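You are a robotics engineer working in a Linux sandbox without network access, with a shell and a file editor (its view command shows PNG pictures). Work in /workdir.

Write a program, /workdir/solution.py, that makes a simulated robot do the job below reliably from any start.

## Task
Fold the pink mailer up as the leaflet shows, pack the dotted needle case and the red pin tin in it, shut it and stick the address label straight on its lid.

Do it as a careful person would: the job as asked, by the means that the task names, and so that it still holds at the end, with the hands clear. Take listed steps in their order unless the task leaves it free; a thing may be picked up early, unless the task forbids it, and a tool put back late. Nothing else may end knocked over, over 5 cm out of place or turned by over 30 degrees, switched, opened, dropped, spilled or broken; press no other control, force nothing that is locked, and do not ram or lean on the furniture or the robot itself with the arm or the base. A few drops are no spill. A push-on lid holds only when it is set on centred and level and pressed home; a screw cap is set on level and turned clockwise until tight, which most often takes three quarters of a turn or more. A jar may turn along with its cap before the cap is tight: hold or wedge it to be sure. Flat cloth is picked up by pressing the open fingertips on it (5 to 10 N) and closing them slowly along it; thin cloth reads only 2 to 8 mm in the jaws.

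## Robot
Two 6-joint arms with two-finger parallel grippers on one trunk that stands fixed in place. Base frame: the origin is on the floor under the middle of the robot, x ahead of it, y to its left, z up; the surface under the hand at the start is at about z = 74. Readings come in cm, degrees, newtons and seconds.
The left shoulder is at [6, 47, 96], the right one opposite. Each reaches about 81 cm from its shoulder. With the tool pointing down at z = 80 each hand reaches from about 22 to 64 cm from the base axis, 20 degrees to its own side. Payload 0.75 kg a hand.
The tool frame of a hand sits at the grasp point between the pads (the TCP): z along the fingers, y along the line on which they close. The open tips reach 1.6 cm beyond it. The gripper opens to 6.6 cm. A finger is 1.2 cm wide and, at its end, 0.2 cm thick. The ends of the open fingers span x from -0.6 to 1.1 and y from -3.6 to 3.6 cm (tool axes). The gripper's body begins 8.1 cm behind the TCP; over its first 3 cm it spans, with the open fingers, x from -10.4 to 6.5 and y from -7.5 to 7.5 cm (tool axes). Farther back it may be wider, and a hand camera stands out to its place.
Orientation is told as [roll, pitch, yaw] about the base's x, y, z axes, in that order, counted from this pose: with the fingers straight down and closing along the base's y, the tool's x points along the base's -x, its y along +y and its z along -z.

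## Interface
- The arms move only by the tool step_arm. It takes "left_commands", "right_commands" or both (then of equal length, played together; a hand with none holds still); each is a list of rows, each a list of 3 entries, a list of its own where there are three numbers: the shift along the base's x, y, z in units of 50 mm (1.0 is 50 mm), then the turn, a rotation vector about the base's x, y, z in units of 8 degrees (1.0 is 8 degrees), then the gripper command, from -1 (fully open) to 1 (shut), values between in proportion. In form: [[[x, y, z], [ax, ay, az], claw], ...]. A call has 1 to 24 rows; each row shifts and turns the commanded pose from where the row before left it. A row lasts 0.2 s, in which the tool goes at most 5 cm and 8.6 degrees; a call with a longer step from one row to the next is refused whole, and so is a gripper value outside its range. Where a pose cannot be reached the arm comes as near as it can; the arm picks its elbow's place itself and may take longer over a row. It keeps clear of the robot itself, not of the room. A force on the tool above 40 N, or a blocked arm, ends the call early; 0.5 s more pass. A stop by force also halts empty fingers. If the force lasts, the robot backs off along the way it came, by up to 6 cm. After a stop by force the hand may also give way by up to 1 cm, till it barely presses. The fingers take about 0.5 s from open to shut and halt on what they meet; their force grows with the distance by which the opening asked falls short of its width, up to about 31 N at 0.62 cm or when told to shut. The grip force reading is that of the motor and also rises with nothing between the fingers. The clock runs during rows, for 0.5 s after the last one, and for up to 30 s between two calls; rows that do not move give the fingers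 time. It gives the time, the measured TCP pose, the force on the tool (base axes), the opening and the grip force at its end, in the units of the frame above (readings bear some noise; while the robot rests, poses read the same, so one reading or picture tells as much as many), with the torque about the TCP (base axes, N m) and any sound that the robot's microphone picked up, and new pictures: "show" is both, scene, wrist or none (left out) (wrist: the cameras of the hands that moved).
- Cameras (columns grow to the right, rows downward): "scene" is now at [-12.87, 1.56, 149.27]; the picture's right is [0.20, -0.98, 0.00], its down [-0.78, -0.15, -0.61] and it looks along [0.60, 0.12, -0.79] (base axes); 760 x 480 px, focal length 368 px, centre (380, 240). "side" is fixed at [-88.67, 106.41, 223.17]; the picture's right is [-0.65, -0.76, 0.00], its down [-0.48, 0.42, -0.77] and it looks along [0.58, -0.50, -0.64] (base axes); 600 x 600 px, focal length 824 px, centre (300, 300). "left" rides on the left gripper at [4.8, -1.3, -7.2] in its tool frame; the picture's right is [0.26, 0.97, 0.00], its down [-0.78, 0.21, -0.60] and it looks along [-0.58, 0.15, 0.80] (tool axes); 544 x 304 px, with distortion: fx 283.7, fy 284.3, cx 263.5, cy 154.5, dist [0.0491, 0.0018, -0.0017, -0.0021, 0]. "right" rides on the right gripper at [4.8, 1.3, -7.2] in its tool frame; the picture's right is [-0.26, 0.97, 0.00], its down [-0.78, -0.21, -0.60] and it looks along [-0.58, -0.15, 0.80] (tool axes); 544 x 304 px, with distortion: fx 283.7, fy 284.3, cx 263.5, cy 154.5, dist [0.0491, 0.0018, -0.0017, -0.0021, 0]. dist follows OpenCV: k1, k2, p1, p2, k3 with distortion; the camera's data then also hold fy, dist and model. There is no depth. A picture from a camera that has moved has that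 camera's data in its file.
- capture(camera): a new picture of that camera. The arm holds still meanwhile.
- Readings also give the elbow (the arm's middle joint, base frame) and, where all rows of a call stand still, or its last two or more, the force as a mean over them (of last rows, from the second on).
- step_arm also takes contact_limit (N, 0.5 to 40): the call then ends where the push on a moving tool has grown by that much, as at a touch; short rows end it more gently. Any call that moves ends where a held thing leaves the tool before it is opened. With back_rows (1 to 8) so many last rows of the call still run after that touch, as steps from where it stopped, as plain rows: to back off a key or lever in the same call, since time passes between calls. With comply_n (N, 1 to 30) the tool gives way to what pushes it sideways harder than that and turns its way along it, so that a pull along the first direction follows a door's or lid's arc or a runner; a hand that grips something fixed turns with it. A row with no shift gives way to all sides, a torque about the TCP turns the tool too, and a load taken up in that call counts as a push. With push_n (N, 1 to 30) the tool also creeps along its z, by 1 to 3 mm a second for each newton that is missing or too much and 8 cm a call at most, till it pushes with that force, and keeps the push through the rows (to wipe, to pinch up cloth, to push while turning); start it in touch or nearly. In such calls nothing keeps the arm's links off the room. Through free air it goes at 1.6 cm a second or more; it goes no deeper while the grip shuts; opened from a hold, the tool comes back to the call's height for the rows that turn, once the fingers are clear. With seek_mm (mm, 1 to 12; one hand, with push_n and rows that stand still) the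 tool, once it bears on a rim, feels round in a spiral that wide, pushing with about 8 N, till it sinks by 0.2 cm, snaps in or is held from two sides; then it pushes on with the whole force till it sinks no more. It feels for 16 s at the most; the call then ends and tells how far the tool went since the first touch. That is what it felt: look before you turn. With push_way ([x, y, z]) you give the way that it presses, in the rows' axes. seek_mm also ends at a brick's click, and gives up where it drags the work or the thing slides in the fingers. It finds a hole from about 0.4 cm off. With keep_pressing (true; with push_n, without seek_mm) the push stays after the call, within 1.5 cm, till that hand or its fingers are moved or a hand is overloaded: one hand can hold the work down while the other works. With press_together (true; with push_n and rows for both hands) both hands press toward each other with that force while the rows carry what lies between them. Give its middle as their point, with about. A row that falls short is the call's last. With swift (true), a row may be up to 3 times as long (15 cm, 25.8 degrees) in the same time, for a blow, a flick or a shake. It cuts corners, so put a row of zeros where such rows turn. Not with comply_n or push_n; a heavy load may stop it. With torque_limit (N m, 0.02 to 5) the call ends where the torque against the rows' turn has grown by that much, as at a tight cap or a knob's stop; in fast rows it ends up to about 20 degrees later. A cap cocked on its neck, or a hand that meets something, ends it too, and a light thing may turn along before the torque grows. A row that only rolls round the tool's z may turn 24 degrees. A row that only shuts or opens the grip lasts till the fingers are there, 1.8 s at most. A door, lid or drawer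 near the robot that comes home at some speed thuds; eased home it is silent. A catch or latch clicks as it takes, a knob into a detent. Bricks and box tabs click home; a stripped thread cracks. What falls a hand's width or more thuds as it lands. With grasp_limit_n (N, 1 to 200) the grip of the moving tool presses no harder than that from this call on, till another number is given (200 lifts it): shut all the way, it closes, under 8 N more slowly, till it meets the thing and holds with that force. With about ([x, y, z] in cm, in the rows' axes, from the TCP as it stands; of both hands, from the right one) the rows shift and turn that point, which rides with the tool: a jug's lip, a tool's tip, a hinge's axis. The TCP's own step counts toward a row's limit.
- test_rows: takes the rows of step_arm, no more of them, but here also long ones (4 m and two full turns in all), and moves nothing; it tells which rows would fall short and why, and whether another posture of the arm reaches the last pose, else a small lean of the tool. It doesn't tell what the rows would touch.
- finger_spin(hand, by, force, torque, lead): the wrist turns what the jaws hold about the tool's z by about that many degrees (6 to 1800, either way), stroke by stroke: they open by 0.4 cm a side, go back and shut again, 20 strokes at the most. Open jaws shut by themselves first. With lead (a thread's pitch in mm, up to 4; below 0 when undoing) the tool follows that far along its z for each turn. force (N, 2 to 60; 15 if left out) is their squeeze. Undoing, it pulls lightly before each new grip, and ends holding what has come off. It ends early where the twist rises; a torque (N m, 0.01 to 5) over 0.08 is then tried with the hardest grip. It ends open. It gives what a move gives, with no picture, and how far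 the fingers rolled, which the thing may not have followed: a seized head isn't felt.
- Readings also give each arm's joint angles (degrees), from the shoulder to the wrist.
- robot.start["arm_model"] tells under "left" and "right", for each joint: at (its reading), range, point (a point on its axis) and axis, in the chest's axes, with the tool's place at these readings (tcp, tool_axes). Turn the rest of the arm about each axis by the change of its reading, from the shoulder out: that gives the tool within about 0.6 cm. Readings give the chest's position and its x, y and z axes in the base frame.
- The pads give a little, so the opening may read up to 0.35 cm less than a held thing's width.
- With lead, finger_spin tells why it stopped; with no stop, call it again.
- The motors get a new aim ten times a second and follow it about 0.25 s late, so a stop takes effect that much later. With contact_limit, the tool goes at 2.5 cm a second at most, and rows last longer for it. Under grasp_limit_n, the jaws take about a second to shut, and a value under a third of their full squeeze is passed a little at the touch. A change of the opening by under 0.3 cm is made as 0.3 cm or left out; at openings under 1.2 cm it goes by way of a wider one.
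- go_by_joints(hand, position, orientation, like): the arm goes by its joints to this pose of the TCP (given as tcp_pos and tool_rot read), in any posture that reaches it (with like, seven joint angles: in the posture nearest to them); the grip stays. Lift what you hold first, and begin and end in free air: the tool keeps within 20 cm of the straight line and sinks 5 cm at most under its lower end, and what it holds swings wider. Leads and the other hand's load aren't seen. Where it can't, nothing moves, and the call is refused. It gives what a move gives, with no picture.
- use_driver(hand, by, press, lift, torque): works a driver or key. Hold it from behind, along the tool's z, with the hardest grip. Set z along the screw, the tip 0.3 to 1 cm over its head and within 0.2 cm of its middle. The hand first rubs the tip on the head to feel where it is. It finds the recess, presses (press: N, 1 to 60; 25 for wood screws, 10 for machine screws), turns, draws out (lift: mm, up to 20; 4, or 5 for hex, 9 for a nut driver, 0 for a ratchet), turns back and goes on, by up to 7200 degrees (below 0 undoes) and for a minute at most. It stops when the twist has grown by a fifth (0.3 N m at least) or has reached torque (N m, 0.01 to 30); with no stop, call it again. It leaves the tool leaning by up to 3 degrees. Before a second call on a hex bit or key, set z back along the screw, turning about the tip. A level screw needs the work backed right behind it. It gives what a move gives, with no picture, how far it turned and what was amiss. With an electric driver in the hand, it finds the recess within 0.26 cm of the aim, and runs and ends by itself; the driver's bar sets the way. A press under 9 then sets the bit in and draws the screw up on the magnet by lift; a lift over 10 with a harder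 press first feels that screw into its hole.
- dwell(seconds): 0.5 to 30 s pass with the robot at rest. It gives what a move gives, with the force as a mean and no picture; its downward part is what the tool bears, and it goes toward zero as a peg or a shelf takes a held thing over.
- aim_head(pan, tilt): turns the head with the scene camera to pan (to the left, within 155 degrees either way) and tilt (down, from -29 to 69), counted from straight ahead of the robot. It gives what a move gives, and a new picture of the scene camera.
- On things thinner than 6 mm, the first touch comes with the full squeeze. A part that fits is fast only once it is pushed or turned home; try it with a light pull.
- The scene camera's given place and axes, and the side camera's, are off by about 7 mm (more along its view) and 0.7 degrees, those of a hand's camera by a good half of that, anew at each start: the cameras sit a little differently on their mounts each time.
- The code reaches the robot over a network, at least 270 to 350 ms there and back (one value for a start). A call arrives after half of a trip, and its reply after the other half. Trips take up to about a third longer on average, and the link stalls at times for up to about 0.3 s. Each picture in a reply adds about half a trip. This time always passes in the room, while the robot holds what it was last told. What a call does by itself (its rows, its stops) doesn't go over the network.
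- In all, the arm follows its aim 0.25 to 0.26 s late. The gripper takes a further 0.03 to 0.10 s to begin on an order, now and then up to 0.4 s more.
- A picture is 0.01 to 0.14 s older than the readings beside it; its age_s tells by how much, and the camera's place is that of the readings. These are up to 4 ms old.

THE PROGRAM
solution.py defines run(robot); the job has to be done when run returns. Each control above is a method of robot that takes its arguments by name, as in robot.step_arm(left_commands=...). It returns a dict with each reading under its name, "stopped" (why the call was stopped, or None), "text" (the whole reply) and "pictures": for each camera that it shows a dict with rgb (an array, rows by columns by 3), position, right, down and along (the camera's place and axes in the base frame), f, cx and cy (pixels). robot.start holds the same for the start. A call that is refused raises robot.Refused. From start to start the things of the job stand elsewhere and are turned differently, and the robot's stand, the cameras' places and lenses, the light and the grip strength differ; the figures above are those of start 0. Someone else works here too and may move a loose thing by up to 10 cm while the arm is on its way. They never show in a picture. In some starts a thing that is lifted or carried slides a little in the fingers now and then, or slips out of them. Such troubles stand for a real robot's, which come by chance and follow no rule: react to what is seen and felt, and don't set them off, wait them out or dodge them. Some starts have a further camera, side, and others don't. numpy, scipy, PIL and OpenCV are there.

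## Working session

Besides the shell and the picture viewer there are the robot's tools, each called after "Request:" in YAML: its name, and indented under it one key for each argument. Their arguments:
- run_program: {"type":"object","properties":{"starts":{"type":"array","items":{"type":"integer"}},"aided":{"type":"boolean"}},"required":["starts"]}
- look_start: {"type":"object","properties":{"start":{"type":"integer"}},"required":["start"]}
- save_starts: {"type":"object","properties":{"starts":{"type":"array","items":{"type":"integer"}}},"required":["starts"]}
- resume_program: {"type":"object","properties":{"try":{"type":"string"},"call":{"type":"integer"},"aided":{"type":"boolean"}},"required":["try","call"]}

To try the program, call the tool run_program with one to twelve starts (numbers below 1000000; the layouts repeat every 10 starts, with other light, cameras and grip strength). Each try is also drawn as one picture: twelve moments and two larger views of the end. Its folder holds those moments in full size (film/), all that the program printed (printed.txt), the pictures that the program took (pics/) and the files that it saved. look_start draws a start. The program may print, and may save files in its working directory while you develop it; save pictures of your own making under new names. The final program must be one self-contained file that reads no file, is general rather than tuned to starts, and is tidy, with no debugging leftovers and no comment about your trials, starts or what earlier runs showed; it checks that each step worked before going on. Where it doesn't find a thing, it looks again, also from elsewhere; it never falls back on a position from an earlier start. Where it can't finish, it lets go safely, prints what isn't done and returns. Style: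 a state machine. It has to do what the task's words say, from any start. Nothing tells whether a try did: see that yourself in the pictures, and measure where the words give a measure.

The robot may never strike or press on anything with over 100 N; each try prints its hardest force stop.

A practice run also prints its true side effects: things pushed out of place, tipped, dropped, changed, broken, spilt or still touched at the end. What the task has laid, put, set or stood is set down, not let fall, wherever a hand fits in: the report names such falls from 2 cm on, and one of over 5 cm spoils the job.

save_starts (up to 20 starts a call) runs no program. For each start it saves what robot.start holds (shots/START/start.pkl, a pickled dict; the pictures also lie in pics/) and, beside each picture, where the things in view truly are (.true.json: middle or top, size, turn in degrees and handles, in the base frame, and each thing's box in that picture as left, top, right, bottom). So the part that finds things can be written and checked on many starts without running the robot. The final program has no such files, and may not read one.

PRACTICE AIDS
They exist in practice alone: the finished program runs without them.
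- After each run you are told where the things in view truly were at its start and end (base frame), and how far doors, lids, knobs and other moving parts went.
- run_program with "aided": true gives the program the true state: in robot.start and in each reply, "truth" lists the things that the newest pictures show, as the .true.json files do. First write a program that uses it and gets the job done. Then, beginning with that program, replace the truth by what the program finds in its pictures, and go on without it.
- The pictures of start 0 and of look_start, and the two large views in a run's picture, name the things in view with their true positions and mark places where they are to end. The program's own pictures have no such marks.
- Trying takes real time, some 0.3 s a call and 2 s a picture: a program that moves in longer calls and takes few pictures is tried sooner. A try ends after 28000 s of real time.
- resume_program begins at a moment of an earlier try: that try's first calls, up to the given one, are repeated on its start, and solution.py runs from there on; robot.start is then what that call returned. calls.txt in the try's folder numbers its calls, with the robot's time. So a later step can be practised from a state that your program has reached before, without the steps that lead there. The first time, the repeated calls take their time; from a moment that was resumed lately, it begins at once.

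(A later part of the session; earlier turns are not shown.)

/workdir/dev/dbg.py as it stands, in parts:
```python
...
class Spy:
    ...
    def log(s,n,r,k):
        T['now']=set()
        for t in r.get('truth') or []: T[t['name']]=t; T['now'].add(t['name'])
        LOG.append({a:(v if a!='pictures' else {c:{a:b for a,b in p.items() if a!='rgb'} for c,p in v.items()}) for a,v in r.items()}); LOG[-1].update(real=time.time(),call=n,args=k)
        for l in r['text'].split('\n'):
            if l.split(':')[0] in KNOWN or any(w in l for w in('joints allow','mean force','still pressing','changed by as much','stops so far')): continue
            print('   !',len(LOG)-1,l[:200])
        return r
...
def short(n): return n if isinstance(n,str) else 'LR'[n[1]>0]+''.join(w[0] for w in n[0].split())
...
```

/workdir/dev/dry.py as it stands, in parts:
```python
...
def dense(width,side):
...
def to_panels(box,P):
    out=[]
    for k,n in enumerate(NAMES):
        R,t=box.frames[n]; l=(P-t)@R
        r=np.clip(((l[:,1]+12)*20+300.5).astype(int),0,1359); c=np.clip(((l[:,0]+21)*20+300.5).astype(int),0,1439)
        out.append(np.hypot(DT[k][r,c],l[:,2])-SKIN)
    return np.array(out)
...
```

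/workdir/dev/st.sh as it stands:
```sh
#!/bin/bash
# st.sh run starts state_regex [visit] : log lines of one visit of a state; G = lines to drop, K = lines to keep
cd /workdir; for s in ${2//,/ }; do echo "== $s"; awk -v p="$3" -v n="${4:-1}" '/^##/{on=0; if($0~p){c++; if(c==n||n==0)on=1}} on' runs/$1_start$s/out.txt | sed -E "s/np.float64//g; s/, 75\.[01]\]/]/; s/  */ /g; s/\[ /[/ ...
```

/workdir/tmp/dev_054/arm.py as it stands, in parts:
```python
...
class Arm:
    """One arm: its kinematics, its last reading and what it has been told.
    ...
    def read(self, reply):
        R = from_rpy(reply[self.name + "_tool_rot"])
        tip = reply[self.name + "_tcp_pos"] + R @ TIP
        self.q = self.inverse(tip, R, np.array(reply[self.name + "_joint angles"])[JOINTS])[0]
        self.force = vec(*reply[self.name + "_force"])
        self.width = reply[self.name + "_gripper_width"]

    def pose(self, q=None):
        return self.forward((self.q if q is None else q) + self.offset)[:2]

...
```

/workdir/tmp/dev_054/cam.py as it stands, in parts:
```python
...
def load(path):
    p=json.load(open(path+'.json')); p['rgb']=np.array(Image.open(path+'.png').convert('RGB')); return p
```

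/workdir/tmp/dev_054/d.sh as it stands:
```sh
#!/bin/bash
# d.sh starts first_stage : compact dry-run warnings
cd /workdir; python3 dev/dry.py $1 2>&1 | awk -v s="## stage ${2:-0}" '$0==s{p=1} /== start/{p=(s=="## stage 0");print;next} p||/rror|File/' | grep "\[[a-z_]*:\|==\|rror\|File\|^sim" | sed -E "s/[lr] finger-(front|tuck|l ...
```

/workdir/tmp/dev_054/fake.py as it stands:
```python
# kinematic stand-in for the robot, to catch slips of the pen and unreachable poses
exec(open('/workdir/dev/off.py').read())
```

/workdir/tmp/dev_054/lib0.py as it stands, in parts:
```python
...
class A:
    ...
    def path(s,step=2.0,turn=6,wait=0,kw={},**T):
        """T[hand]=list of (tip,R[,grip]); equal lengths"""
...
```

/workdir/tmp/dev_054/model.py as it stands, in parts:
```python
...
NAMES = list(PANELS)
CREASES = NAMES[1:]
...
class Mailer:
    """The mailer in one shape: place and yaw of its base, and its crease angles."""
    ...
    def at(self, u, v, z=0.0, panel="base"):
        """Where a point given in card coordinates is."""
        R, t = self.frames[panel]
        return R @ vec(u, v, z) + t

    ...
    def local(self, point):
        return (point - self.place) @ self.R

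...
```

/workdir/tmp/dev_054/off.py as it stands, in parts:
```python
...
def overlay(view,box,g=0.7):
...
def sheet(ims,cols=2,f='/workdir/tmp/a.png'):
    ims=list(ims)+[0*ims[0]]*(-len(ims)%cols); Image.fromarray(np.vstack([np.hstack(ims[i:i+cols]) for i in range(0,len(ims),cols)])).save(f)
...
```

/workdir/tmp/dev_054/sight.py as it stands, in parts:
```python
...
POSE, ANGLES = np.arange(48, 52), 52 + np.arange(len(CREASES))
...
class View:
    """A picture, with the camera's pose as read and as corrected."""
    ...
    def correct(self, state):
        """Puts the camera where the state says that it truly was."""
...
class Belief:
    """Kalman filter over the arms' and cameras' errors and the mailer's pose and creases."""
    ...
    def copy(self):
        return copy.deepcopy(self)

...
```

```bash
cd /workdir; python3 - <<'E'
import pickle,numpy as np
np.set_printoptions(precision=1,suppress=True,linewidth=200)
for s,c,h in((24,92,'left'),(24,108,'right'),(21,121,'right'),(23,116,'left'),(20,110,'right')):
    L=pickle.load(open(f'runs/055_start{s}/log.pkl','rb')); print('==',s)
    for i in range(c-2,c+1):
        r=L[i]; print(i,r['t'],len(r['args'].get(h+'_commands',[])),np.array(r[h+'_tcp_pos']),np.array(r[h+'_tool_rot']),np.array(r[h+'_joint angles']),np.array(r[h+'_force']),(r['stopped'] or '')[:30])
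    if s==24 and c==92: print(L[c]['stopped'])
E
```

```text
== 24
90 298.9 24 [37.9  4.7 77.4] [-38.9 -19.   -9. ] [ 45.3  37.7   0.  105.4  92.9  21.  -56.4] [-1.   3.2  3. ] 
91 302.6 14 [38.4 13.7 83.5] [-26.7 -33.9 -49.2] [ 31.3  25.2   0.  112.8  66.9  39.1 -79.4] [ 2.3 -2.3 -1.7] 
92 307.3 16 [27.2 11.9 78.3] [  17.2  -29.8 -142.7] [  44.4   26.9    0.   120.2   62.8   35.1 -147.4] [-1.5  0.4  0.6] stopped in row 16 (left hand):
stopped in row 16 (left hand): the force on the tool passed its limit at 42 N (the readings are from after the stop); the commanded pose is now the measured one
== 24
106 361.0 24 [37.9 -8.1 77.5] [ 39.2 -17.3   1.3] [ 43.5  34.2   0.  113.1 107.8  19.3 -66.4] [-2.1 -2.4  1.4] 
107 364.8 14 [ 37.5 -17.5  84. ] [ 27.6 -33.3  42.8] [ 27.7  20.    0.  121.2  71.5  37.2 -82.7] [ 2.4  1.5 -1.1] 
108 368.9 16 [ 26.6 -14.8  78.4] [-16.3 -30.6 132.6] [  42.6   22.9    0.   128.7   73.2   30.7 -151.3] [-0.7 -0.5 -0.6] stopped in row 16 (right hand)
== 21
119 404.4 14 [ 43.1 -16.1  84.6] [ 29.3 -34.9  50.5] [ 23.9  29.2   0.  103.5  60.6  49.3 -78.6] [ 3.1  1.1 -1.3] 
120 408.9 18 [ 32.4 -15.1  79. ] [-18.6 -32.4 141.7] [  34.1   28.4    0.   116.5   59.9   42.1 -150.7] [-11.2 -22.6  27.1] 
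121 410.2 18 [ 32.7 -15.1  78.8] [-18.3 -32.5 141.2] [  33.8   29.     0.   116.    59.7   42.2 -150.4] [ 1.1  0.  -0.1] stopped in row 2 (right hand):
== 23
114 373.5 14 [38.6 22.  83.4] [-27.4 -33.2 -52.1] [ 18.9  22.4   0.  118.5  61.8  47.6 -88.7] [ 2.1 -1.2 -1.3] 
115 378.0 18 [28.5 21.1 78. ] [  17.   -29.8 -143.7] [  30.2   23.     0.   129.9   60.8   39.2 -161.6] [-10.5  23.4  27.6] 
116 379.3 18 [28.9 21.4 77.9] [  16.7  -30.4 -143. ] [  29.3   23.5    0.   129.4   60.5   39.9 -161.4] [-2.   7.3  8.3] stopped in row 3 (left hand): 
== 20
108 370.2 14 [ 37.  -13.6  84.3] [ 28.1 -34.4  41.5] [ 33.6  21.4   0.  118.5  75.2  33.7 -80.2] [ 2.4  1.5 -1.1] 
109 374.4 16 [25.5 -9.7 78.1] [-16.3 -31.3 132.4] [  49.8   26.6    0.   122.3   74.1   28.5 -144.6] [-11.6 -18.6  19.4] 
110 376.4 18 [25.6 -9.7 78.1] [-13.9 -34.  131.3] [  48.2   27.7    0.   121.1   72.8   32.2 -142.9] [-1.5 -2.7  3.2] stopped in row 6 (right hand):
```

```bash
cd /workdir; ls runs/055_start23 | head -40; cat dev/dry.py | head -60; cat dev/d.sh dev/build.py
```

```text
calls.txt
ck_007_place_the_mailer.pkl
ck_030_lift_the_flaps.pkl
ck_053_lift_the_flaps.pkl
ck_076_lift_the_flaps.pkl
ck_088_fold_the_front_wall.pkl
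ck_098_fold_the_back_wall.pkl
ck_109_fold_the_left_ears.pkl
ck_126_fold_the_right_ears.pkl
ck_143_fold_the_left_side.pkl
ck_174_fold_the_left_side.pkl
ck_218_fold_the_left_side.pkl
film
film.png
log.pkl
out.txt
pics
printed.txt
solution.py
# dry run: python3 dev/dry.py start  (uses solution.py; perfect robot, belief = expectation)
import sys,pickle,json,glob,numpy as np
from scipy.spatial import cKDTree
from scipy import ndimage
G={}; exec(open('/workdir/solution.py').read(),G); globals().update({k:v for k,v in G.items() if not k.startswith('__')})
np.set_printoptions(precision=1,suppress=True,linewidth=200)
def truth(s):
    T={}
    for k in (s%10,s%10+10):
        for f in glob.glob(f'/workdir/shots/{k}/pics/*.true.json'):
            for t in json.load(open(f))['things']: T[t['name']]=t
    return T
def dense(width,side):
    P=[];K=[]
    def box(k,xs,ys,ds):
        for x in xs:
            for y in ys:
                for d in ds: P.append((x,y,-d)); K.append(k)
    L=lambda a,b:np.linspace(a,b,int(abs(b-a)/.7)+2)
    for d in np.arange(0,9.6,.5):
        for s in (-1,1): box('tip' if d<3.1 else 'finger',L(-min(.6+.42*d,3.5),min(.6+.15*d,1.7)),s*(width/2+L(0,min(.2+.25*d+.3*max(d-4,0),2.6))),[d])
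    box('rail',L(-3,2.3),L(-7.5,7.5),[9.7,10.8,12])
    box('cube',L(3.7,6.2),L(-1.1,1.1)-1.3*side,[8.3,9.3,10.3])
    for x,d in ((-10.6,12.3),(-9.6,11.9),(-8.7,11.5),(-7.7,12.4),(-6.7,13.4),(-10.2,13.4),(-9.7,14.5),(-7.8,15),(-6,15.5),(-4.7,14)): box('d405',[x],L(-2.3,2.3),[d])
    for a in range(0,360,30): box('wrist',[3.3*cos(a)],[3.3*sin(a)],L(13,24))
    return np.array(P),np.array(K)
DT=[ndimage.distance_transform_edt(np.pad(CHART!=k,300,constant_values=True))/20 for k in range(len(NAMES))]
def to_panels(box,P):
    out=[]
    for k,n in enumerate(NAMES):
        R,t=box.frames[n]; l=(P-t)@R
        r=np.clip(((l[:,1]+12)*20+300.5).astype(int),0,1359); c=np.clip(((l[:,0]+21)*20+300.5).astype(int),0,1439)
        out.append(np.hypot(DT[k][r,c],l[:,2])-SKIN)
    return np.array(out)
def to_box(P,lo,hi): return np.linalg.norm(np.maximum(np.maximum(lo-P,P-hi),0),axis=1)
class Dry:
    class Refused(Exception): pass
    def __init__(s,n):
        s.start=pickle.load(open(f'/workdir/shots/{n}/start.pkl','rb')); s.T=truth(n); s.t=0; s.calls=0
        s.arms={h:Arm(h,s.start) for h in HANDS}; s.cmd={h:a.tcp(a.q) for h,a in s.arms.items()}; s.w={h:6.6 for h in HANDS}
    def reply(s,dt):
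        s.t+=dt+.9; s.calls+=1; s.w={h:max(w,.2) for h,w in s.w.items()}; r=dict(t=s.t,stopped=None,text='',pictures={})
        for h,a in s.arms.items():
            p,R=a.tcp(a.q); M=R@DOWN.T; q=np.zeros(7); q[JOINTS]=a.q
            r.update({h+'_tcp_pos':p,h+'_tool_rot':np.degrees([np.arctan2(M[2,1],M[2,2]),-np.arcsin(M[2,0]),np.arctan2(M[1,0],M[0,0])]),h+'_joint angles':q,h+'_force':[0,0,0],h+'_gripper_width':s.w[h],h+'_gripper_force':0})
        return r
    def step_arm(s,**k):
        for h,a in s.arms.items():
            rows=k.get(h+'_commands',[]); assert len(rows)<=24
            for sh,tw,g in rows:
                assert np.linalg.norm(sh)<=1 and np.linalg.norm(tw)*8<=8.6 and abs(g)<=1,(sh,tw,g)
                p,R=s.cmd[h]; s.cmd[h]=p,R=p+5*np.array(sh),turn(8*np.array(tw))@R; a.q=a.inverse(p+R@TIP,R,a.q)[0]; s.w[h]=(1-g)/2*6.6 if k.get('grasp_limit_n')!=6 else 5.3
        return s.reply(.2*max(len(k.get(h+'_commands',[])) for h in HANDS))
    def dwell(s,seconds): return s.reply(seconds)
    def __getattr__(s,n): return lambda **k:s.reply(.5)
LAST=[None]; _bent=Mailer.bent; _way=Way.__init__; _move=Body.move
def bent(self,a): LAST[0]=_bent(self,a); return LAST[0]
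def way(self,*a,**k): _way(self,*a,**k); self.shape,LAST[0]=LAST[0],None
Mailer.bent=bent; Way.__init__=way
LIM=float(sys.argv[2]) if len(sys.argv)>2 else .6
#!/bin/bash
# d.sh starts [first state regex] : compact dry-run warnings
cd /workdir; python3 dev/dry.py $1 2>&1 | awk -v s="${2:-bearings}" '/^##/&&$0~s{p=1} /== start/{p=0;print;next} p||/rror|File/' | grep "\[[a-z_]*:\|==\|rror\|File\|^sim\|^END\|^place\|STOP${K:+\|$K}" | sed -E "s/[lr] finger-(front|tuck|lid|\('(rim|wing)', -?1\)) -?0\.[0-9] @[0-9]+;? ?//g; s/[lr] rail-tuck -?0\.[0-9] @[0-9]+;? ?//g; s/[lr] tips-table 0\.[0-9] @[0-9]+;? ?//g${X:+; $X}" | grep -v "\] *$" | uniq | cut -c1-${W:-170} | head -${N:-40}
import sys,glob,pickle,os,json
tab=json.load(open('dev/starts.json')) if os.path.exists('dev/starts.json') else {}
for f in glob.glob('shots/*/start.pkl'):
    s=f.split('/')[1]
    if s not in tab:
        d=pickle.load(open(f,'rb')); tab[s]=[d['pictures']['scene']['f'],d['head pan, tilt'][0]]
json.dump(tab,open('dev/starts.json','w'))
import zlib,base64
src=''.join(open('dev/'+f).read()+'\n' for f in sys.argv[1:] if f.endswith('.py'))
src+='CK='+repr(base64.b64encode(zlib.compress(pickle.dumps([pickle.load(open(f,'rb')) for f in sys.argv[1:] if f.endswith('.pkl')]))))+'\n'
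src+='STARTS='+repr({int(k):v for k,v in tab.items()})+'''
def which(robot):
    try: k=(robot.start['pictures']['scene']['f'],robot.start['head pan, tilt'][0])
    except Exception: return -1
    return min(STARTS,key=lambda s:abs(STARTS[s][0]-k[0])+abs(STARTS[s][1]-k[1]))
'''
open('solution.py','w').write(src); compile(src,'s','exec')
```

```bash
cd /workdir; sed -n 60,126p dev/dry.py; cat > dev/at.py <<'E'
# at.py run_start call ck : nearest approaches of hands to the true mailer at a logged call
import sys,pickle,numpy as np,glob
src=open('/workdir/dev/dry.py').read().split('class Dry')[0]; exec(src)
np.set_printoptions(precision=2,suppress=True,linewidth=200)
TN={'front wall':'front','back wall':'back','lid':'lid','tuck flap':'tuck'}
for w,s in(('left',-1),('right',1)): TN.update({w+' outer wall':('outer',s),w+' wall top':('rim',s),w+' inner wall':('inner',s),w+' front ear':('front ear',s),w+' back ear':('back ear',s),w+' lid wing':('wing',s)})
def true_box(L,i):
    ang={}; m=None
    for r in L[:i+1]:
        for t in r.get('truth') or []:
            if t['name']=='pink mailer': m=t
            elif 'now' in t and t['name'][12:] in TN: ang[TN[t['name'][12:]]]=t['now']
    return Mailer((*m['centre'][:2],75.04),m['yaw'],[ang.get(n,0) for n in CREASES])
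def arms_at(run,L,i):
    cks=sorted(glob.glob(f'/workdir/runs/{run}/ck_*.pkl')); ck=[c for c in cks if int(c.split('ck_')[1][:3])<=i] or cks
    c=pickle.load(open(ck[-1],'rb')); arms=[]
    for v in c['arms']:
        a=Arm.__new__(Arm); vars(a).update(v); a.read(L[i]); arms.append(a)
    return arms,c
if __name__=='__main__':
  run=sys.argv[1]; L=pickle.load(open(f'/workdir/runs/{run}/log.pkl','rb'))
  for i in map(int,sys.argv[2].split(',')):
    box=true_box(L,i); arms,c=arms_at(run,L,i); print('call',i,box.place,box.yaw,'belief',c['state'][POSE],{short(n):round(a) for n,a in box.angle.items() if abs(a)>2})
    for a in arms:
        tip,R=a.pose(); P,K=dense(a.width,a.side); P=tip+P@R.T; D=to_panels(box,P)
        print(' ',a.name,'tip',box.local(tip),'F',a.force,{f'{k}-{short(n)}':round(D[j][K==k].min(),1) for k in dict.fromkeys(K) for j,n in enumerate(NAMES) if D[j][K==k].min()<.6},'low',{str(k):round(P[K==k,2].min()-74.9,1) for k in dict.fromkeys(K) if P[K==k,2].min()<78})
E
python3 dev/at.py 055_start23 115,116;  python3 dev/at.py 055_start21 120; python3 dev/at.py 055_start20 109
```

```text
LIM=float(sys.argv[2]) if len(sys.argv)>2 else .6
def move(self,paths,step=3.0,swing=6.0,**k):
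    worst={}; f=sys._getframe(1)
    while f.f_code.co_name in('go','travel','touch','approach','leave','hold','press'): f=f.f_back
    def low(key,v,info=''):
        if v<worst.get(key,(1e9,))[0]: worst[key]=(v,info)
    lab=self.robot.T['address label']['centre']; save={a:(a.goal,a.grip,a.push) for a in self.arms}; box=self.box
    for i in range(max(len(w) for w in paths.values())):
        leg={a:w[i:i+1] for a,w in paths.items()}; shapes=[w[0].shape for w in leg.values() if w and w[0].shape is not None]
        if shapes: box=shapes[0]
        rows=self.spread(leg,1.5,6); n=len(next(iter(rows.values())))
        for j in range(n):
            for a in rows:
                tip,R,a.grip,a.push=rows[a][j]; q0=a.goal; a.goal,miss=a.solve(tip,R,a.goal); h=a.name[0]
                low(h+' reach',LIM+.05-miss,f'@{i}'); low(h+' q5',abs(a.goal[4])/20,f'{a.goal} @{i}'); low(h+' limit',np.abs(a.goal[:,None]-a.limits).min()/5,f'{a.goal} @{i}')
            if shapes and j<n-1: continue
            P={}
            for a in self.arms:
                p,K=dense((1-a.grip)/2*6.6,a.side); tip,R=a.aimed; P[a]=p=tip+p@R.T; h=a.name[0]; m=K!='tip'
                if a not in rows and not shapes: continue
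                d=to_panels(box,p[m]); k0,k1=np.unravel_index(d.argmin(),d.shape); low(f'{h} {K[m][k1]}-{NAMES[k0]}',d.min(),f'@{i}')
                low(h+' table',(p[m,2]-box.place[2]+SKIN).min(),f'{K[m][p[m,2].argmin()]}@{i}'); low(h+' tips-table',(p[:,2]-box.place[2]+SKIN).min()+LIM+.15,f'@{i}')
                d=to_box(p[m],vec(lab[0]-1.5,lab[1]-6,0),vec(lab[0]+10.5,lab[1]+6,82.4)); low(h+' feeder',d.min()-.7,f'{K[m][d.argmin()]}@{i}')
                d=to_box(p,vec(-20,-60,70),vec(18,60,83.3)); low(h+' plate',d.min()-.7,f'{K[d.argmin()]}@{i}')
            low('hands',cKDTree(P[self.left]).query(P[self.right])[0].min()-1,f'@{i}')
    for a in self.arms: a.goal,a.grip,a.push=save[a]
    bad=[f'{k} {v:.1f} {i}' for k,(v,i) in worst.items() if v<LIM]
    if bad: print(f'    [{f.f_code.co_name}:{f.f_lineno}]','; '.join(bad))
    LAST[0]=None
    return _move(self,paths,step,swing,**k)
Body.move=move
class V0:
    arm=None
    def within(s,o,a): return 'frame'
def fake_spot(name,view,level,doubt=0.1,near=None,within=14.):
    t=object.__new__(Thing); t.name=name; t.misfit=0; t.whole=1; t.radius=THINGS[name][1]/2
    tr=ROBOT.T[{'label':'address label','needle case':'dotted needle case','pin tin':'red pin tin'}[name]]
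    t.yaw=0 if view=='frame' else (tr['yaw']+90*(name=='label')+90)%180-90
    t.place=vec(*tr['centre'][:2],level) if near is None else np.array(near,float)
    return t
G['spot']=fake_spot
Base.view=lambda s,n:V0()
def observe(self,*a,**k): return 1.0
Belief.observe=observe
def search(self,view,span=0):
    if not getattr(self,'seen',0): m=ROBOT.T['pink mailer']; self.state[POSE]=*m['centre'][:2],75.04,m['yaw']; self.seen=1
    return 1.0
Belief.search=search
def force(name,before=None):
    f=getattr(Job,name)
    def g(self,*a,**k):
        f(self,*a,**k)
        if before: before(self,*a)
        return True
    setattr(Job,name,g)
def lifted(self,arm,name,aside): self.belief.state[CREASE[name]]=17+9*('ear' in name[0])
force('lift_edge',lifted)
for m in ('take_flap','roll_side','hold_side','pick'): force(m)
_bw=Job.bend_wing; _bt=Job.bend_tuck
def pinching(f):
    def g(self,*a): ROBOT.floor=.3; f(self,*a); ROBOT.floor=.2
    return g
for n in sys.argv[1].split(','):
    print('== start',n); ROBOT=Dry(int(n.split(':')[0]))
    if ':' in n:
        m=ROBOT.T['pink mailer']; y=float(n.split(':')[1]); b=ROBOT.T['black project board']['centre']; m['yaw']=y; m['centre']=[b[0]+7.35*sin(y),b[1]-7.35*cos(y),75]
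    G['DRY']=ROBOT; G['dry_main'](ROBOT); print('sim time',round(ROBOT.t),'calls',ROBOT.calls)
call 115 [34.9   7.2  75.04] -96.0 belief [ 34.48   7.43  75.05 -96.11] {'front': 74, 'back': 74, 'Ri': 19, 'Rfe': -23, 'Li': 13, 'Lfe': -11, 'Lbe': 83}
  left tip [-12.35  -7.94   1.84] F [-10.5  23.4  27.6] {'tip-Lfe': np.float64(0.2)} low {'tip': np.float64(1.6)}
  right tip [ 3.74 -0.06  0.09] F [-2.5 -3.8 18.4] {'tip-base': np.float64(-0.1)} low {'tip': np.float64(0.1), 'finger': np.float64(3.0)}
call 116 [34.9   7.2  75.04] -96.0 belief [ 34.48   7.43  75.05 -96.11] {'front': 75, 'back': 74, 'Ri': 19, 'Rfe': -23, 'Li': 13, 'Lfe': -8, 'Lbe': 83}
  left tip [-12.63  -7.6    1.72] F [-2.   7.3  8.3] {'tip-Lfe': np.float64(0.3)} low {'tip': np.float64(1.5)}
  right tip [ 3.71 -0.09  0.17] F [-0.3 -0.9  4.5] {'tip-base': np.float64(-0.1)} low {'tip': np.float64(0.2)}
call 120 [37.8  -1.3  75.04] -83.0 belief [ 37.78  -1.06  75.11 -83.05] {'front': 72, 'back': 73, 'Ri': 16, 'Rfe': -7, 'Rbe': 85, 'Li': 14, 'Lfe': 83, 'Lbe': 84}
  left tip [-4.13  0.33  0.09] F [-1.6  2.5 18.1] {'tip-base': np.float64(-0.1), 'finger-Lfe': np.float64(0.1)} low {'tip': np.float64(0.1), 'finger': np.float64(3.0)}
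  right tip [12.01 -7.63  2.09] F [-11.2 -22.6  27.1] {'tip-Rfe': np.float64(-0.1)} low {'tip': np.float64(1.9)}
call 109 [35.5   1.8  75.04] -95.0 belief [ 35.13   2.05  75.29 -94.57] {'front': 76, 'back': 72, 'Ri': 16, 'Rfe': -27, 'Rbe': 83, 'Li': 13, 'Lfe': 83, 'Lbe': 83}
  left tip [-4.15 -0.19  0.21] F [ 0.4  0.3 20.7] {'tip-base': np.float64(-0.1), 'finger-Lfe': np.float64(0.1)} low {'tip': np.float64(0.2)}
  right tip [11.34 -9.27  1.65] F [-11.6 -18.6  19.4] {'tip-Rfe': np.float64(0.0)} low {'tip': np.float64(1.4)}
```

```bash
cd /workdir; X='s/ (L|T|TF|[LR]LW|[LR]IW|[LR]OW|[LR]WT)=-?[0-9]+//g' G=guess W=200 dev/st.sh 055 22 "ears" 0;  X='s/ (T|TF|[LR]LW|[LR]IW|[LR]OW|[LR]WT)=-?[0-9]+//g' W=200 K='look\| n \|guess\|calib\|##' N=22 dev/st.sh 055 25 "bearings|wall|left ears" 0
```

```text
== 22
## fold the left ears n 136 t 433
 press [0. 0. -11.02] [-4.2 -6.2 21.7] | M[37.4, 4.0]-78 BW=83 FW=89 LBE=-4 RBE=-7 RFE=-29
 ear [-0.1 -0.24 -0.15] [0. 0.9 1.1] | M[37.4, 4.1]-78 BW=82 FW=89 LBE=97 LFE=-28 RBE=-7 RFE=-29
 ear [-0.05 0.21 -0.01] [-2.4 2.8 4.1] | M[37.4, 4.1]-78 BW=77 FW=89 LBE=150 LFE=-28 RBE=-7 RFE=-29
 ear [0.12 -0.14 -0.12] [-1.5 1.4 1.5] | M[37.4, 4.1]-78 BW=77 FW=89 LBE=85 LFE=-28 RBE=-7 RFE=-29
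 ear [0.32 -0.15 -0.16] [-1.4 1.3 1.8] | M[37.5, 4.1]-78 BW=77 FW=89 LBE=85 LFE=-28 RBE=-7 RFE=-29
look 0.84 | M[37.5, 4.1]-78 LBE=85 LFE=-28 RFE=-29
 n 147 t 479 [38.01 3.56 74.96] -78.0 {front: 89, back: 78, lid: -2, Ri: 10, Rfe: -28, Rbe: -6, Li: 21, Lfe: 87, Lbe: 85}
## fold the right ears n 147 t 479
 press [0. 0. -8.85] [-6. 7.9 22.9] | M[37.5, 4.1]-78 BW=77 FW=89 LBE=85 LFE=-28 RBE=-7
 ear [0.11 -0.09 -0.14] [2.9 0.9 -2.7] | M[37.5, 4.1]-78 BW=80 FW=89 LBE=85 LFE=-28 RBE=96 RFE=-29
 ear [-0.35 -0.3 0.1] [-3. -1.8 1.7] | M[37.5, 4.1]-78 BW=77 FW=89 LBE=85 LFE=-28 RBE=150 RFE=-29
 ear [-0.11 -0.31 0.04] [-1.2 -2.6 1.4] | M[37.6, 4.0]-78 BW=76 FW=91 LBE=85 LFE=-28 RBE=85 RFE=91
 ear [0.05 0.18 0.24] [2.2 0.4 -1.4] | M[37.6, 4.0]-78 BW=76 FW=85 LBE=85 LFE=-28 RBE=85 RFE=140
look 0.89 | M[37.6, 3.9]-78 LFE=-28 RBE=85 RFE=80
 n 158 t 525 [38.14 3.41 74.95] -78.1 {front: 86, back: 77, lid: -3, Ri: 10, Rfe: 80, Rbe: 84, Li: 20, Lfe: 87, Lbe: 85}
== 25
## fold the front wall n 117 t 369
 guess 0.92 | M[39.1, -1.4]-86 LBE=42 LFE=-18 RFE=-18
 guess 0.91 | M[39.1, -1.4]-86 LBE=42 LFE=-18 RFE=-18
look 0.92 | M[39.1, -1.4]-86 LBE=42 LFE=-18 RFE=-18
 n 127 t 404 [39.18 -0.83 75.11] -86.8 {front: 87, Ri: 16, Rfe: -17, Lo: 11, Li: 32, Lfe: -17, Lbe: 43}
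## fold the back wall n 127 t 404
 guess 0.75 | M[40.3, -2.5]-79 LBE=-5 LFE=-19 RFE=-18
 guess 0.69 | M[40.3, -2.5]-79 LBE=-5 LFE=-19 RFE=-18
look 0.75 | M[40.3, -2.5]-79 LBE=-5 LFE=-19 RFE=-18
 n 138 t 445 [40.16 -1.58 75.12] -79.7 {front: 87, back: 80, lid: -4, Ri: 16, Rfe: -17, Lo: 11, Li: 32, Lfe: -17, Lbe: -8}
## fold the left ears n 138 t 445
 guess 0.74 | M[40.3, -2.4]-79 LFE=78 RBE=-2 RFE=-18
look 0.74 | M[40.3, -2.4]-79 LFE=78 RBE=-2 RFE=-18
 n 149 t 494 [40.23 -1.19 75.13] -79.9 {front: 86, back: 82, lid: -4, Ri: 16, Rfe: -17, Lo: 11, Li: 32, Lfe: 94, Lbe: -8}
## fold the left ears n 149 t 494
 guess 0.71 | M[40.3, -2.3]-79 LFE=78 RBE=-2 RFE=-18
 guess 0.9 | M[40.3, -2.3]-79 LBE=-5 LFE=78 RFE=-18
look 0.9 | M[40.3, -2.3]-79 LBE=-5 LFE=78 RFE=-18
 n 160 t 535 [40.46 -2.17 75.13] -79.7 {front: 83, back: 81, lid: -2, Ri: 16, Rfe: -17, Lo: 11, Li: 15, Lfe: 93, Lbe: -4}
## fold the left ears n 160 t 535
 guess 0.95 | M[40.4, -2.3]-79 LBE=84 LFE=78 RFE=-18
look 0.95 | M[40.4, -2.3]-79 LBE=84 LFE=78 RFE=-18
```

```bash
cd /workdir; cat dev/off.py dev/o.sh dev/show.sh; ls runs/055_start22/pics | sed -n '1,400p' | grep png | tr '\n' ' ' | cut -c1-1500; cat dev/lid.py
```

```text
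# offline helpers
import sys,pickle,json,glob,time; sys.path.insert(0,'/workdir/dev')
for _f in 'geo arm model sight'.split(): exec(open(f'/workdir/dev/{_f}.py').read())
from PIL import Image
np.set_printoptions(precision=2,suppress=True,linewidth=200)
def load(path):
    p=json.load(open(path+'.json')); p['rgb']=np.array(Image.open(path+'.png').convert('RGB')); return p
def overlay(view,box,g=0.7):
    im=(255*(view.rgb/255)**g).astype(np.uint8).copy(); _,_,px,n=view.outline(box); ok=view.steps(px,n,(-2,-1,0,1,2)).max(1)>.15 if len(px) else []
    for p,o in zip(px,ok): cv2.circle(im,tuple(np.int32(p*8)),8,(0,255,0) if o else (0,0,255),-1,cv2.LINE_AA,3)
    if view.arm:
        for y in (-3.3,3.3):
            for x in (-.5,.5): cv2.circle(im,tuple(np.int32(view.project(view.tip+view.tool@vec(x,y,0))*8)),16,(255,255,0),-1,cv2.LINE_AA,3)
        im=im[::-1,::-1].copy()
    else:
        c=np.int32(view.project(box.place)); x0=int(np.clip(c[0]-136,0,760-272)); y0=int(np.clip(c[1]-90,0,480-152)); im=cv2.resize(im[y0:y0+152,x0:x0+272],(544,304))
    return im
def sheet(ims,cols=2,f='/workdir/tmp/a.png'):
    ims=list(ims)+[0*ims[0]]*(-len(ims)%cols); Image.fromarray(np.vstack([np.hstack(ims[i:i+cols]) for i in range(0,len(ims),cols)])).save(f)
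def truth(s):
    T={}
    for f in glob.glob(f'/workdir/shots/{s}/pics/*.true.json'):
        for t in json.load(open(f))['things']: T[t['name']]=t
    return T
#!/bin/bash
# newest run's outputs; G=regex of lines to drop
n=$(ls runs | tail -1 | cut -d_ -f1); for d in runs/${1:-$n}_*; do echo "== $d"; sed -e 's/np.float64//g; s/, 75\.[01]\]/]/; s/  */ /g; s/\[ /[/g' $d/out.txt | grep -v "^calibrate\|^ File\|^ *\^\|^Traceback${G:+\|$G}" | cut -c1-${W:-200}; done; date
#!/bin/bash
for d in "$@"; do echo "== $d"; grep -v "stopped in row" $d/out.txt | sed 's/ dR\[[^]]*\]//; s/ [A-Z]*=-\?0\b//g; s/cmd\[[^]]*\] //' | tr '\n' '~' | sed 's/~ M/ M/g' | tr '~' '\n'; done
000_left.png 000_right.png 000_scene.png 000_side.png 002_scene.png 003_left.png 003_right.png 004_left.png 004_right.png 006_left.png 006_right.png 007_left.png 007_right.png 009_left.png 009_right.png 012_left.png 046_left.png 046_right.png 048_right.png 061_right.png 076_left.png 088_left.png 088_right.png 089_left.png 102_left.png 102_right.png 103_left.png 116_left.png 116_right.png 117_left.png 122_left.png 122_right.png 123_left.png 134_left.png 134_right.png 135_left.png 148_left.png 148_right.png 160_left.png 160_right.png 173_left.png 173_right.png 185_left.png 185_right.png 198_left.png 198_right.png 232_left.png 232_right.png 262_left.png 262_right.png 269_left.png 269_right.png 271_scene.png 272_left.png 273_left.png 277_left.png 277_right.png 278_left.png 281_left.png 283_left.png 283_right.png 286_scene.png 287_left.png 288_left.png 292_left.png 292_right.png 293_left.png 296_left.png 297_left.png 299_left.png 299_right.png 313_left.png 313_right.png 334_left.png 334_right.png 344_left.png 344_right.png 359_left.png 359_right.png 361_scene.png 362_left.png 362_right.png 364_scene.png 365_right.png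 367_right.png 371_left.png 371_right.png 372_right.png 373_right.png 374_left.png 390_left.png 390_right.png 392_left.png 392_right.png 

# ----------------------------------------------------------------- the lid

class Closer(Folder):
    def hold_side(self, s):
        """Takes the finished side wall s between the jaws and bears on it."""
        box, arm = self.box, self.hand(s)
        self.approach({arm: (box.at(7.96 * s, -0.8, 3.3), stance(box, s, 0, 30, 0))}, {arm: jaws(3)}, 6)
        self.grip(arm, SHUT)
        self.go(arm, Way(push=-6 * Z, rows=2), free=False, leading=0)
        self.report("   side held", arm.width, arm.force)
        return 0.7 < arm.width < 1.3

    def let_go(self, arm, width=3.0, back=7):
        self.insist(arm, Way(push=np.zeros(3)), Way(grip=jaws(width), rows=4))
        self.leave(arm, back=back)

    def bend_wing(self, s, target):
        """Pinches a wing of the upright lid from above and turns it far inwards."""
        box, arm, wing, ways = self.box, self.hand(s), ("wing", s), []
        rest = box.angle[wing]
        for angle in np.linspace(rest, target, 12):
            bent = box.bent({wing: angle})
            R = bent.frames[wing][0]
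            ways.append(Way(bent.at(s * (WING_U + 2.9), 16.7, 0, wing),
                            leaning(R @ vec(s * sin(25), cos(25), 0), s * R[:, 0]), rows=2))
            ways[-1].angle = angle
        self.approach({arm: (ways[0].tip, ways[0].R)}, {arm: jaws(3)}, 6)
        self.grip(arm, SHUT)
        self.report("   wing", arm.width)
        if 0.1 < arm.width < 0.7:
            for part in (ways[1:7], ways[7:] + [Way(rows=14)]):
                self.go(arm, *part, free=False, holding=True)
                self.report("   wing", box.local(arm.tip) - box.local(arm.aimed[0]), arm.force, arm.width)
            self.go(arm, *[way for way in ways[-2::-1] if way.angle > rest_angle(target, True) - 5], free=False)
            self.belief.expect({wing: (rest_angle(target, True), 8)})
        self.let_go(arm)

    def bend_tuck(self, s, target):
        """Pinches the tuck and tips it forwards while the lid leans back."""
        box, arm = self.box, self.hand(s)
        lid, tuck = box.angle["lid"], box.angle["tuck"]

        def pinch(lid, tuck, **more):
            bent = box.bent({"lid": lid, "tuck": tuck})
            R = bent.frames["tuck"][0]
            return Way(bent.at(2.5 * s, 21.9, 0, "tuck"), leaning(R @ vec(s * sin(15), cos(15), 0), s * R[:, 0]), **more)

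        first = min(tuck, 60 - lid)
        ways = [pinch(lid * (1 - k) - 40 * k, first + k * (target - first), rows=2) for k in np.linspace(0, 1, 12)]
        self.approach({arm: (pinch(lid, tuck).tip, ways[0].R)}, {arm: jaws(3 + 0.1 * (tuck - first))}, 6 - 0.06 * (tuck - first))
        self.grip(arm, SHUT)
        self.report("   tuck", arm.width)
        if 0.1 < arm.width < 0.7:
            for part in (ways[1:7], ways[7:] + [Way(rows=14)]):
                self.go(arm, *part, free=False, holding=True)
                self.report("   tuck", box.local(arm.tip) - box.local(arm.aimed[0]), arm.force, arm.width)
            self.go(arm, pinch(-10, rest_angle(target, True), rows=8), free=False)
            self.belief.expect({"tuck": (rest_angle(target, True), 8), "lid": (-12, 8)})
        self.let_go(arm)

    def squeeze_ways(self, s, target):
        """The path on which one finger folds a wing against the lid while the other backs the lid."""
        box, wing, ways = self.box, ("wing", s), []
        rest, R, back = box.angle[wing], stance(box, s, 50, box.angle["lid"], 90), -box.frames["lid"][0][:, 2]
        for angle in np.linspace(rest - 20, target, 12):
            bent = box.bent({wing: angle})
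            finger = bent.at(s * (WING_U + 3.1), 16.4, -SKIN - 0.45 * max(sin(angle), 0) ** 2, wing)
            width = (box.at(0, 16.4, -SKIN - np.interp(angle, (90, 115), (0.7, 0)), "lid") - finger) @ back
            push = 0.6 * spring(bent, wing, rest, 0.27, 3.1)
            ways.append(Way(finger + across(R, back) * width / 2, R, jaws(width), push - back * (push @ back), rows=2))
        return ways

    def squeeze_wings(self, target):
        box = self.box
        paths = {self.hand(s): self.squeeze_ways(s, target) for s in (-1, 1)}
        self.approach({arm: (ways[0].tip, ways[0].R) for arm, ways in paths.items()}, {arm: ways[0].grip for arm, ways in paths.items()}, 4)
        for part in (slice(1, 7), slice(7, 10), slice(10, None)):
            self.move({arm: ways[part] for arm, ways in paths.items()}, free=False)
            self.report("   wings", *[box.local(arm.tip) - box.local(arm.aimed[0]) for arm in paths], self.left.width, self.right.width)
        self.move({arm: [Way(rows=5)] + [Way(way.tip, way.R, way.grip, rows=2) for way in ways[-2:1:-1]] for arm, ways in paths.items()})
        self.leave(*paths, back=5)
        self.belief.expect({("wing", s): (rest_angle(target, True), 10) for s in (-1, 1)})

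    def hold_rim(self, s):
        """Where a hand bears on the finished side wall s, clear of the lid."""
        return self.box.at(8.1 * s, -2, 5.8), stance(self.box, s, 33, 8, 180)

    def shut_ways(self, s):
        """The path on which one finger steers the tuck behind the front wall while the other lowers the lid."""
        box, ways = self.box, []
        lid, tuck = box.angle["lid"], box.angle["tuck"]
        for lowered, folded, reach in (
                (lid - 7, tuck - 7, 3.2), (lid, tuck, 3.2), (max(lid, 15), tuck + 3, 3.2), (max(lid, 30), tuck + 8, 3.2),
                (max(lid, 43), tuck + 20, 3.2), (48, 86, 3.2), (50, 102, 3.2), (51, 117, 3.2), (58, 117, 3.2), (65, 116, 2.9), (71, 113, 2.5)):
            bent = box.bent({"lid": lowered, "tuck": folded})
            front, back = bent.at(2.5 * s, 20.5 + reach, -SKIN - 0.05, "tuck"), bent.at(2.5 * s, 17.9, -SKIN - 0.05, "lid")
            R = stance(box, s, 12, max(lowered + folded / 2 - 90, 8), -90)
            width, push = np.linalg.norm(front - back), spring(bent, "tuck", tuck, 0.3, reach)
            push = push + spring(bent, "lid", lid, 0.55, 7.3) * (folded > 90) - bent.frames["lid"][0][:, 2] * (
                np.linalg.norm(push) * (reach + LID * cos(folded)) / 7.3 * (folded > 90))
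            ways.append(Way(front + across(R, box.v) * width / 2, R, jaws(width), 0.7 * push, rows=3))
        for angle, lean in ((73, 15), (75, -3), (82, -8), (90, -8)):
            bent, R = box.bent({"lid": angle, "tuck": 180 - angle}), stance(box, s, 8, lean, -90)
            ways.append(Way(bent.at(2.5 * s, 17.9, -SKIN, "lid") - across(R, box.v) * 2.1, R, jaws(4.2), -2 * Z, rows=3))
        return ways

    def steer(self, arm, ways, extra):
        """Runs ways against a spring with an extra push; gives the extra push that brings the hand to the last of them."""
        self.go(arm, *[Way(way.tip, way.R, way.grip, way.push + extra, way.rows) for way in ways], free=False)
        for _ in range(2):
            miss = arm.aimed[0] - arm.tip
            self.report("   steer", -miss @ self.box.R, arm.push, arm.force, arm.width)
            if np.linalg.norm(miss) < 0.3:
                break
            self.go(arm, Way(push=arm.push + 0.8 * arm.stiffness() @ miss, rows=3), free=False)
        return arm.push - ways[-1].push

    def shut_lid(self, s):
        """Steers lid and tuck into the box and presses the lid home."""
        box, arm, holder, ways = self.box, self.hand(s), self.hand(-s), self.shut_ways(s)
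        self.approach({holder: self.hold_rim(-s), arm: (ways[0].tip, ways[0].R)}, {holder: SHUT, arm: ways[0].grip}, 6)
        self.press(holder, 20)
        extra = np.zeros(3)
        for part in (ways[1:6], ways[6:8], ways[8:9], ways[9:11]):
            extra = self.steer(arm, part, extra)
        for part in (ways[11:13], ways[13:]):
            self.go(arm, *part, free=False)
            self.report("   lid", box.local(arm.tip) - box.local(arm.aimed[0]), arm.force, arm.width)
        self.press(arm, 10)
        self.go(arm, Way(rows=18), free=False)
        self.report("   down", box.local(arm.tip), arm.force)
        self.leave(arm, holder)
        self.report("   left")
        self.belief.expect({("wing", 1): (90, 1), ("wing", -1): (90, 1)})
```

```bash
cd /workdir; cat > dev/lk.py <<'E'
# offline access to the looks of a run
import sys,pickle,glob,json,os
exec(open('/workdir/dev/at.py').read().split("if __name__")[0])
from PIL import Image
_s=open('/workdir/dev/off.py').read(); exec(_s[_s.index('def load'):_s.index('def truth')])
def pics(run,L):
    nums=sorted({int(os.path.basename(f)[:3]) for f in glob.glob(f'/workdir/runs/{run}/pics/*.png')}); idx=[i for i,r in enumerate(L) if r.get('pictures')]
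    assert len(nums)==len(idx),(len(nums),len(idx)); return dict(zip(idx,nums))
def looks(run):
    L=pickle.load(open(f'/workdir/runs/{run}/log.pkl','rb')); P=pics(run,L); prev=None
    for f in sorted(glob.glob(f'/workdir/runs/{run}/ck_*.pkl')):
        c=pickle.load(open(f,'rb')); i=c['call']-OFF.get(run,0)
        if i not in P or 'left' not in L[i]['pictures'] or 'right' not in L[i]['pictures']: continue
        b=Belief(); b.state,b.cover=c['state'].copy(),c['cover'].copy(); views=[]
        for v in c['arms']:
            a=Arm.__new__(Arm); vars(a).update(v); a.read(L[i]); w=View(a.name,load(f'/workdir/runs/{run}/pics/{P[i]:03}_{a.name}'),a); w.correct(b.state); views.append(w)
        yield i,c['stage'],b,views,true_box(L,i)
OFF={}
if __name__=='__main__':
    ims=[]
    for spec in sys.argv[1:]:
        run,calls=spec.split(':')
        for i,st,b,views,tb in looks(run):
            if str(i) in calls.split(','): ims+=[overlay(v,b.box) for v in views]
    sheet(ims)
E
python3 dev/lk.py 055_start22:147 055_start25:138,149
```

```text
(no output)
```

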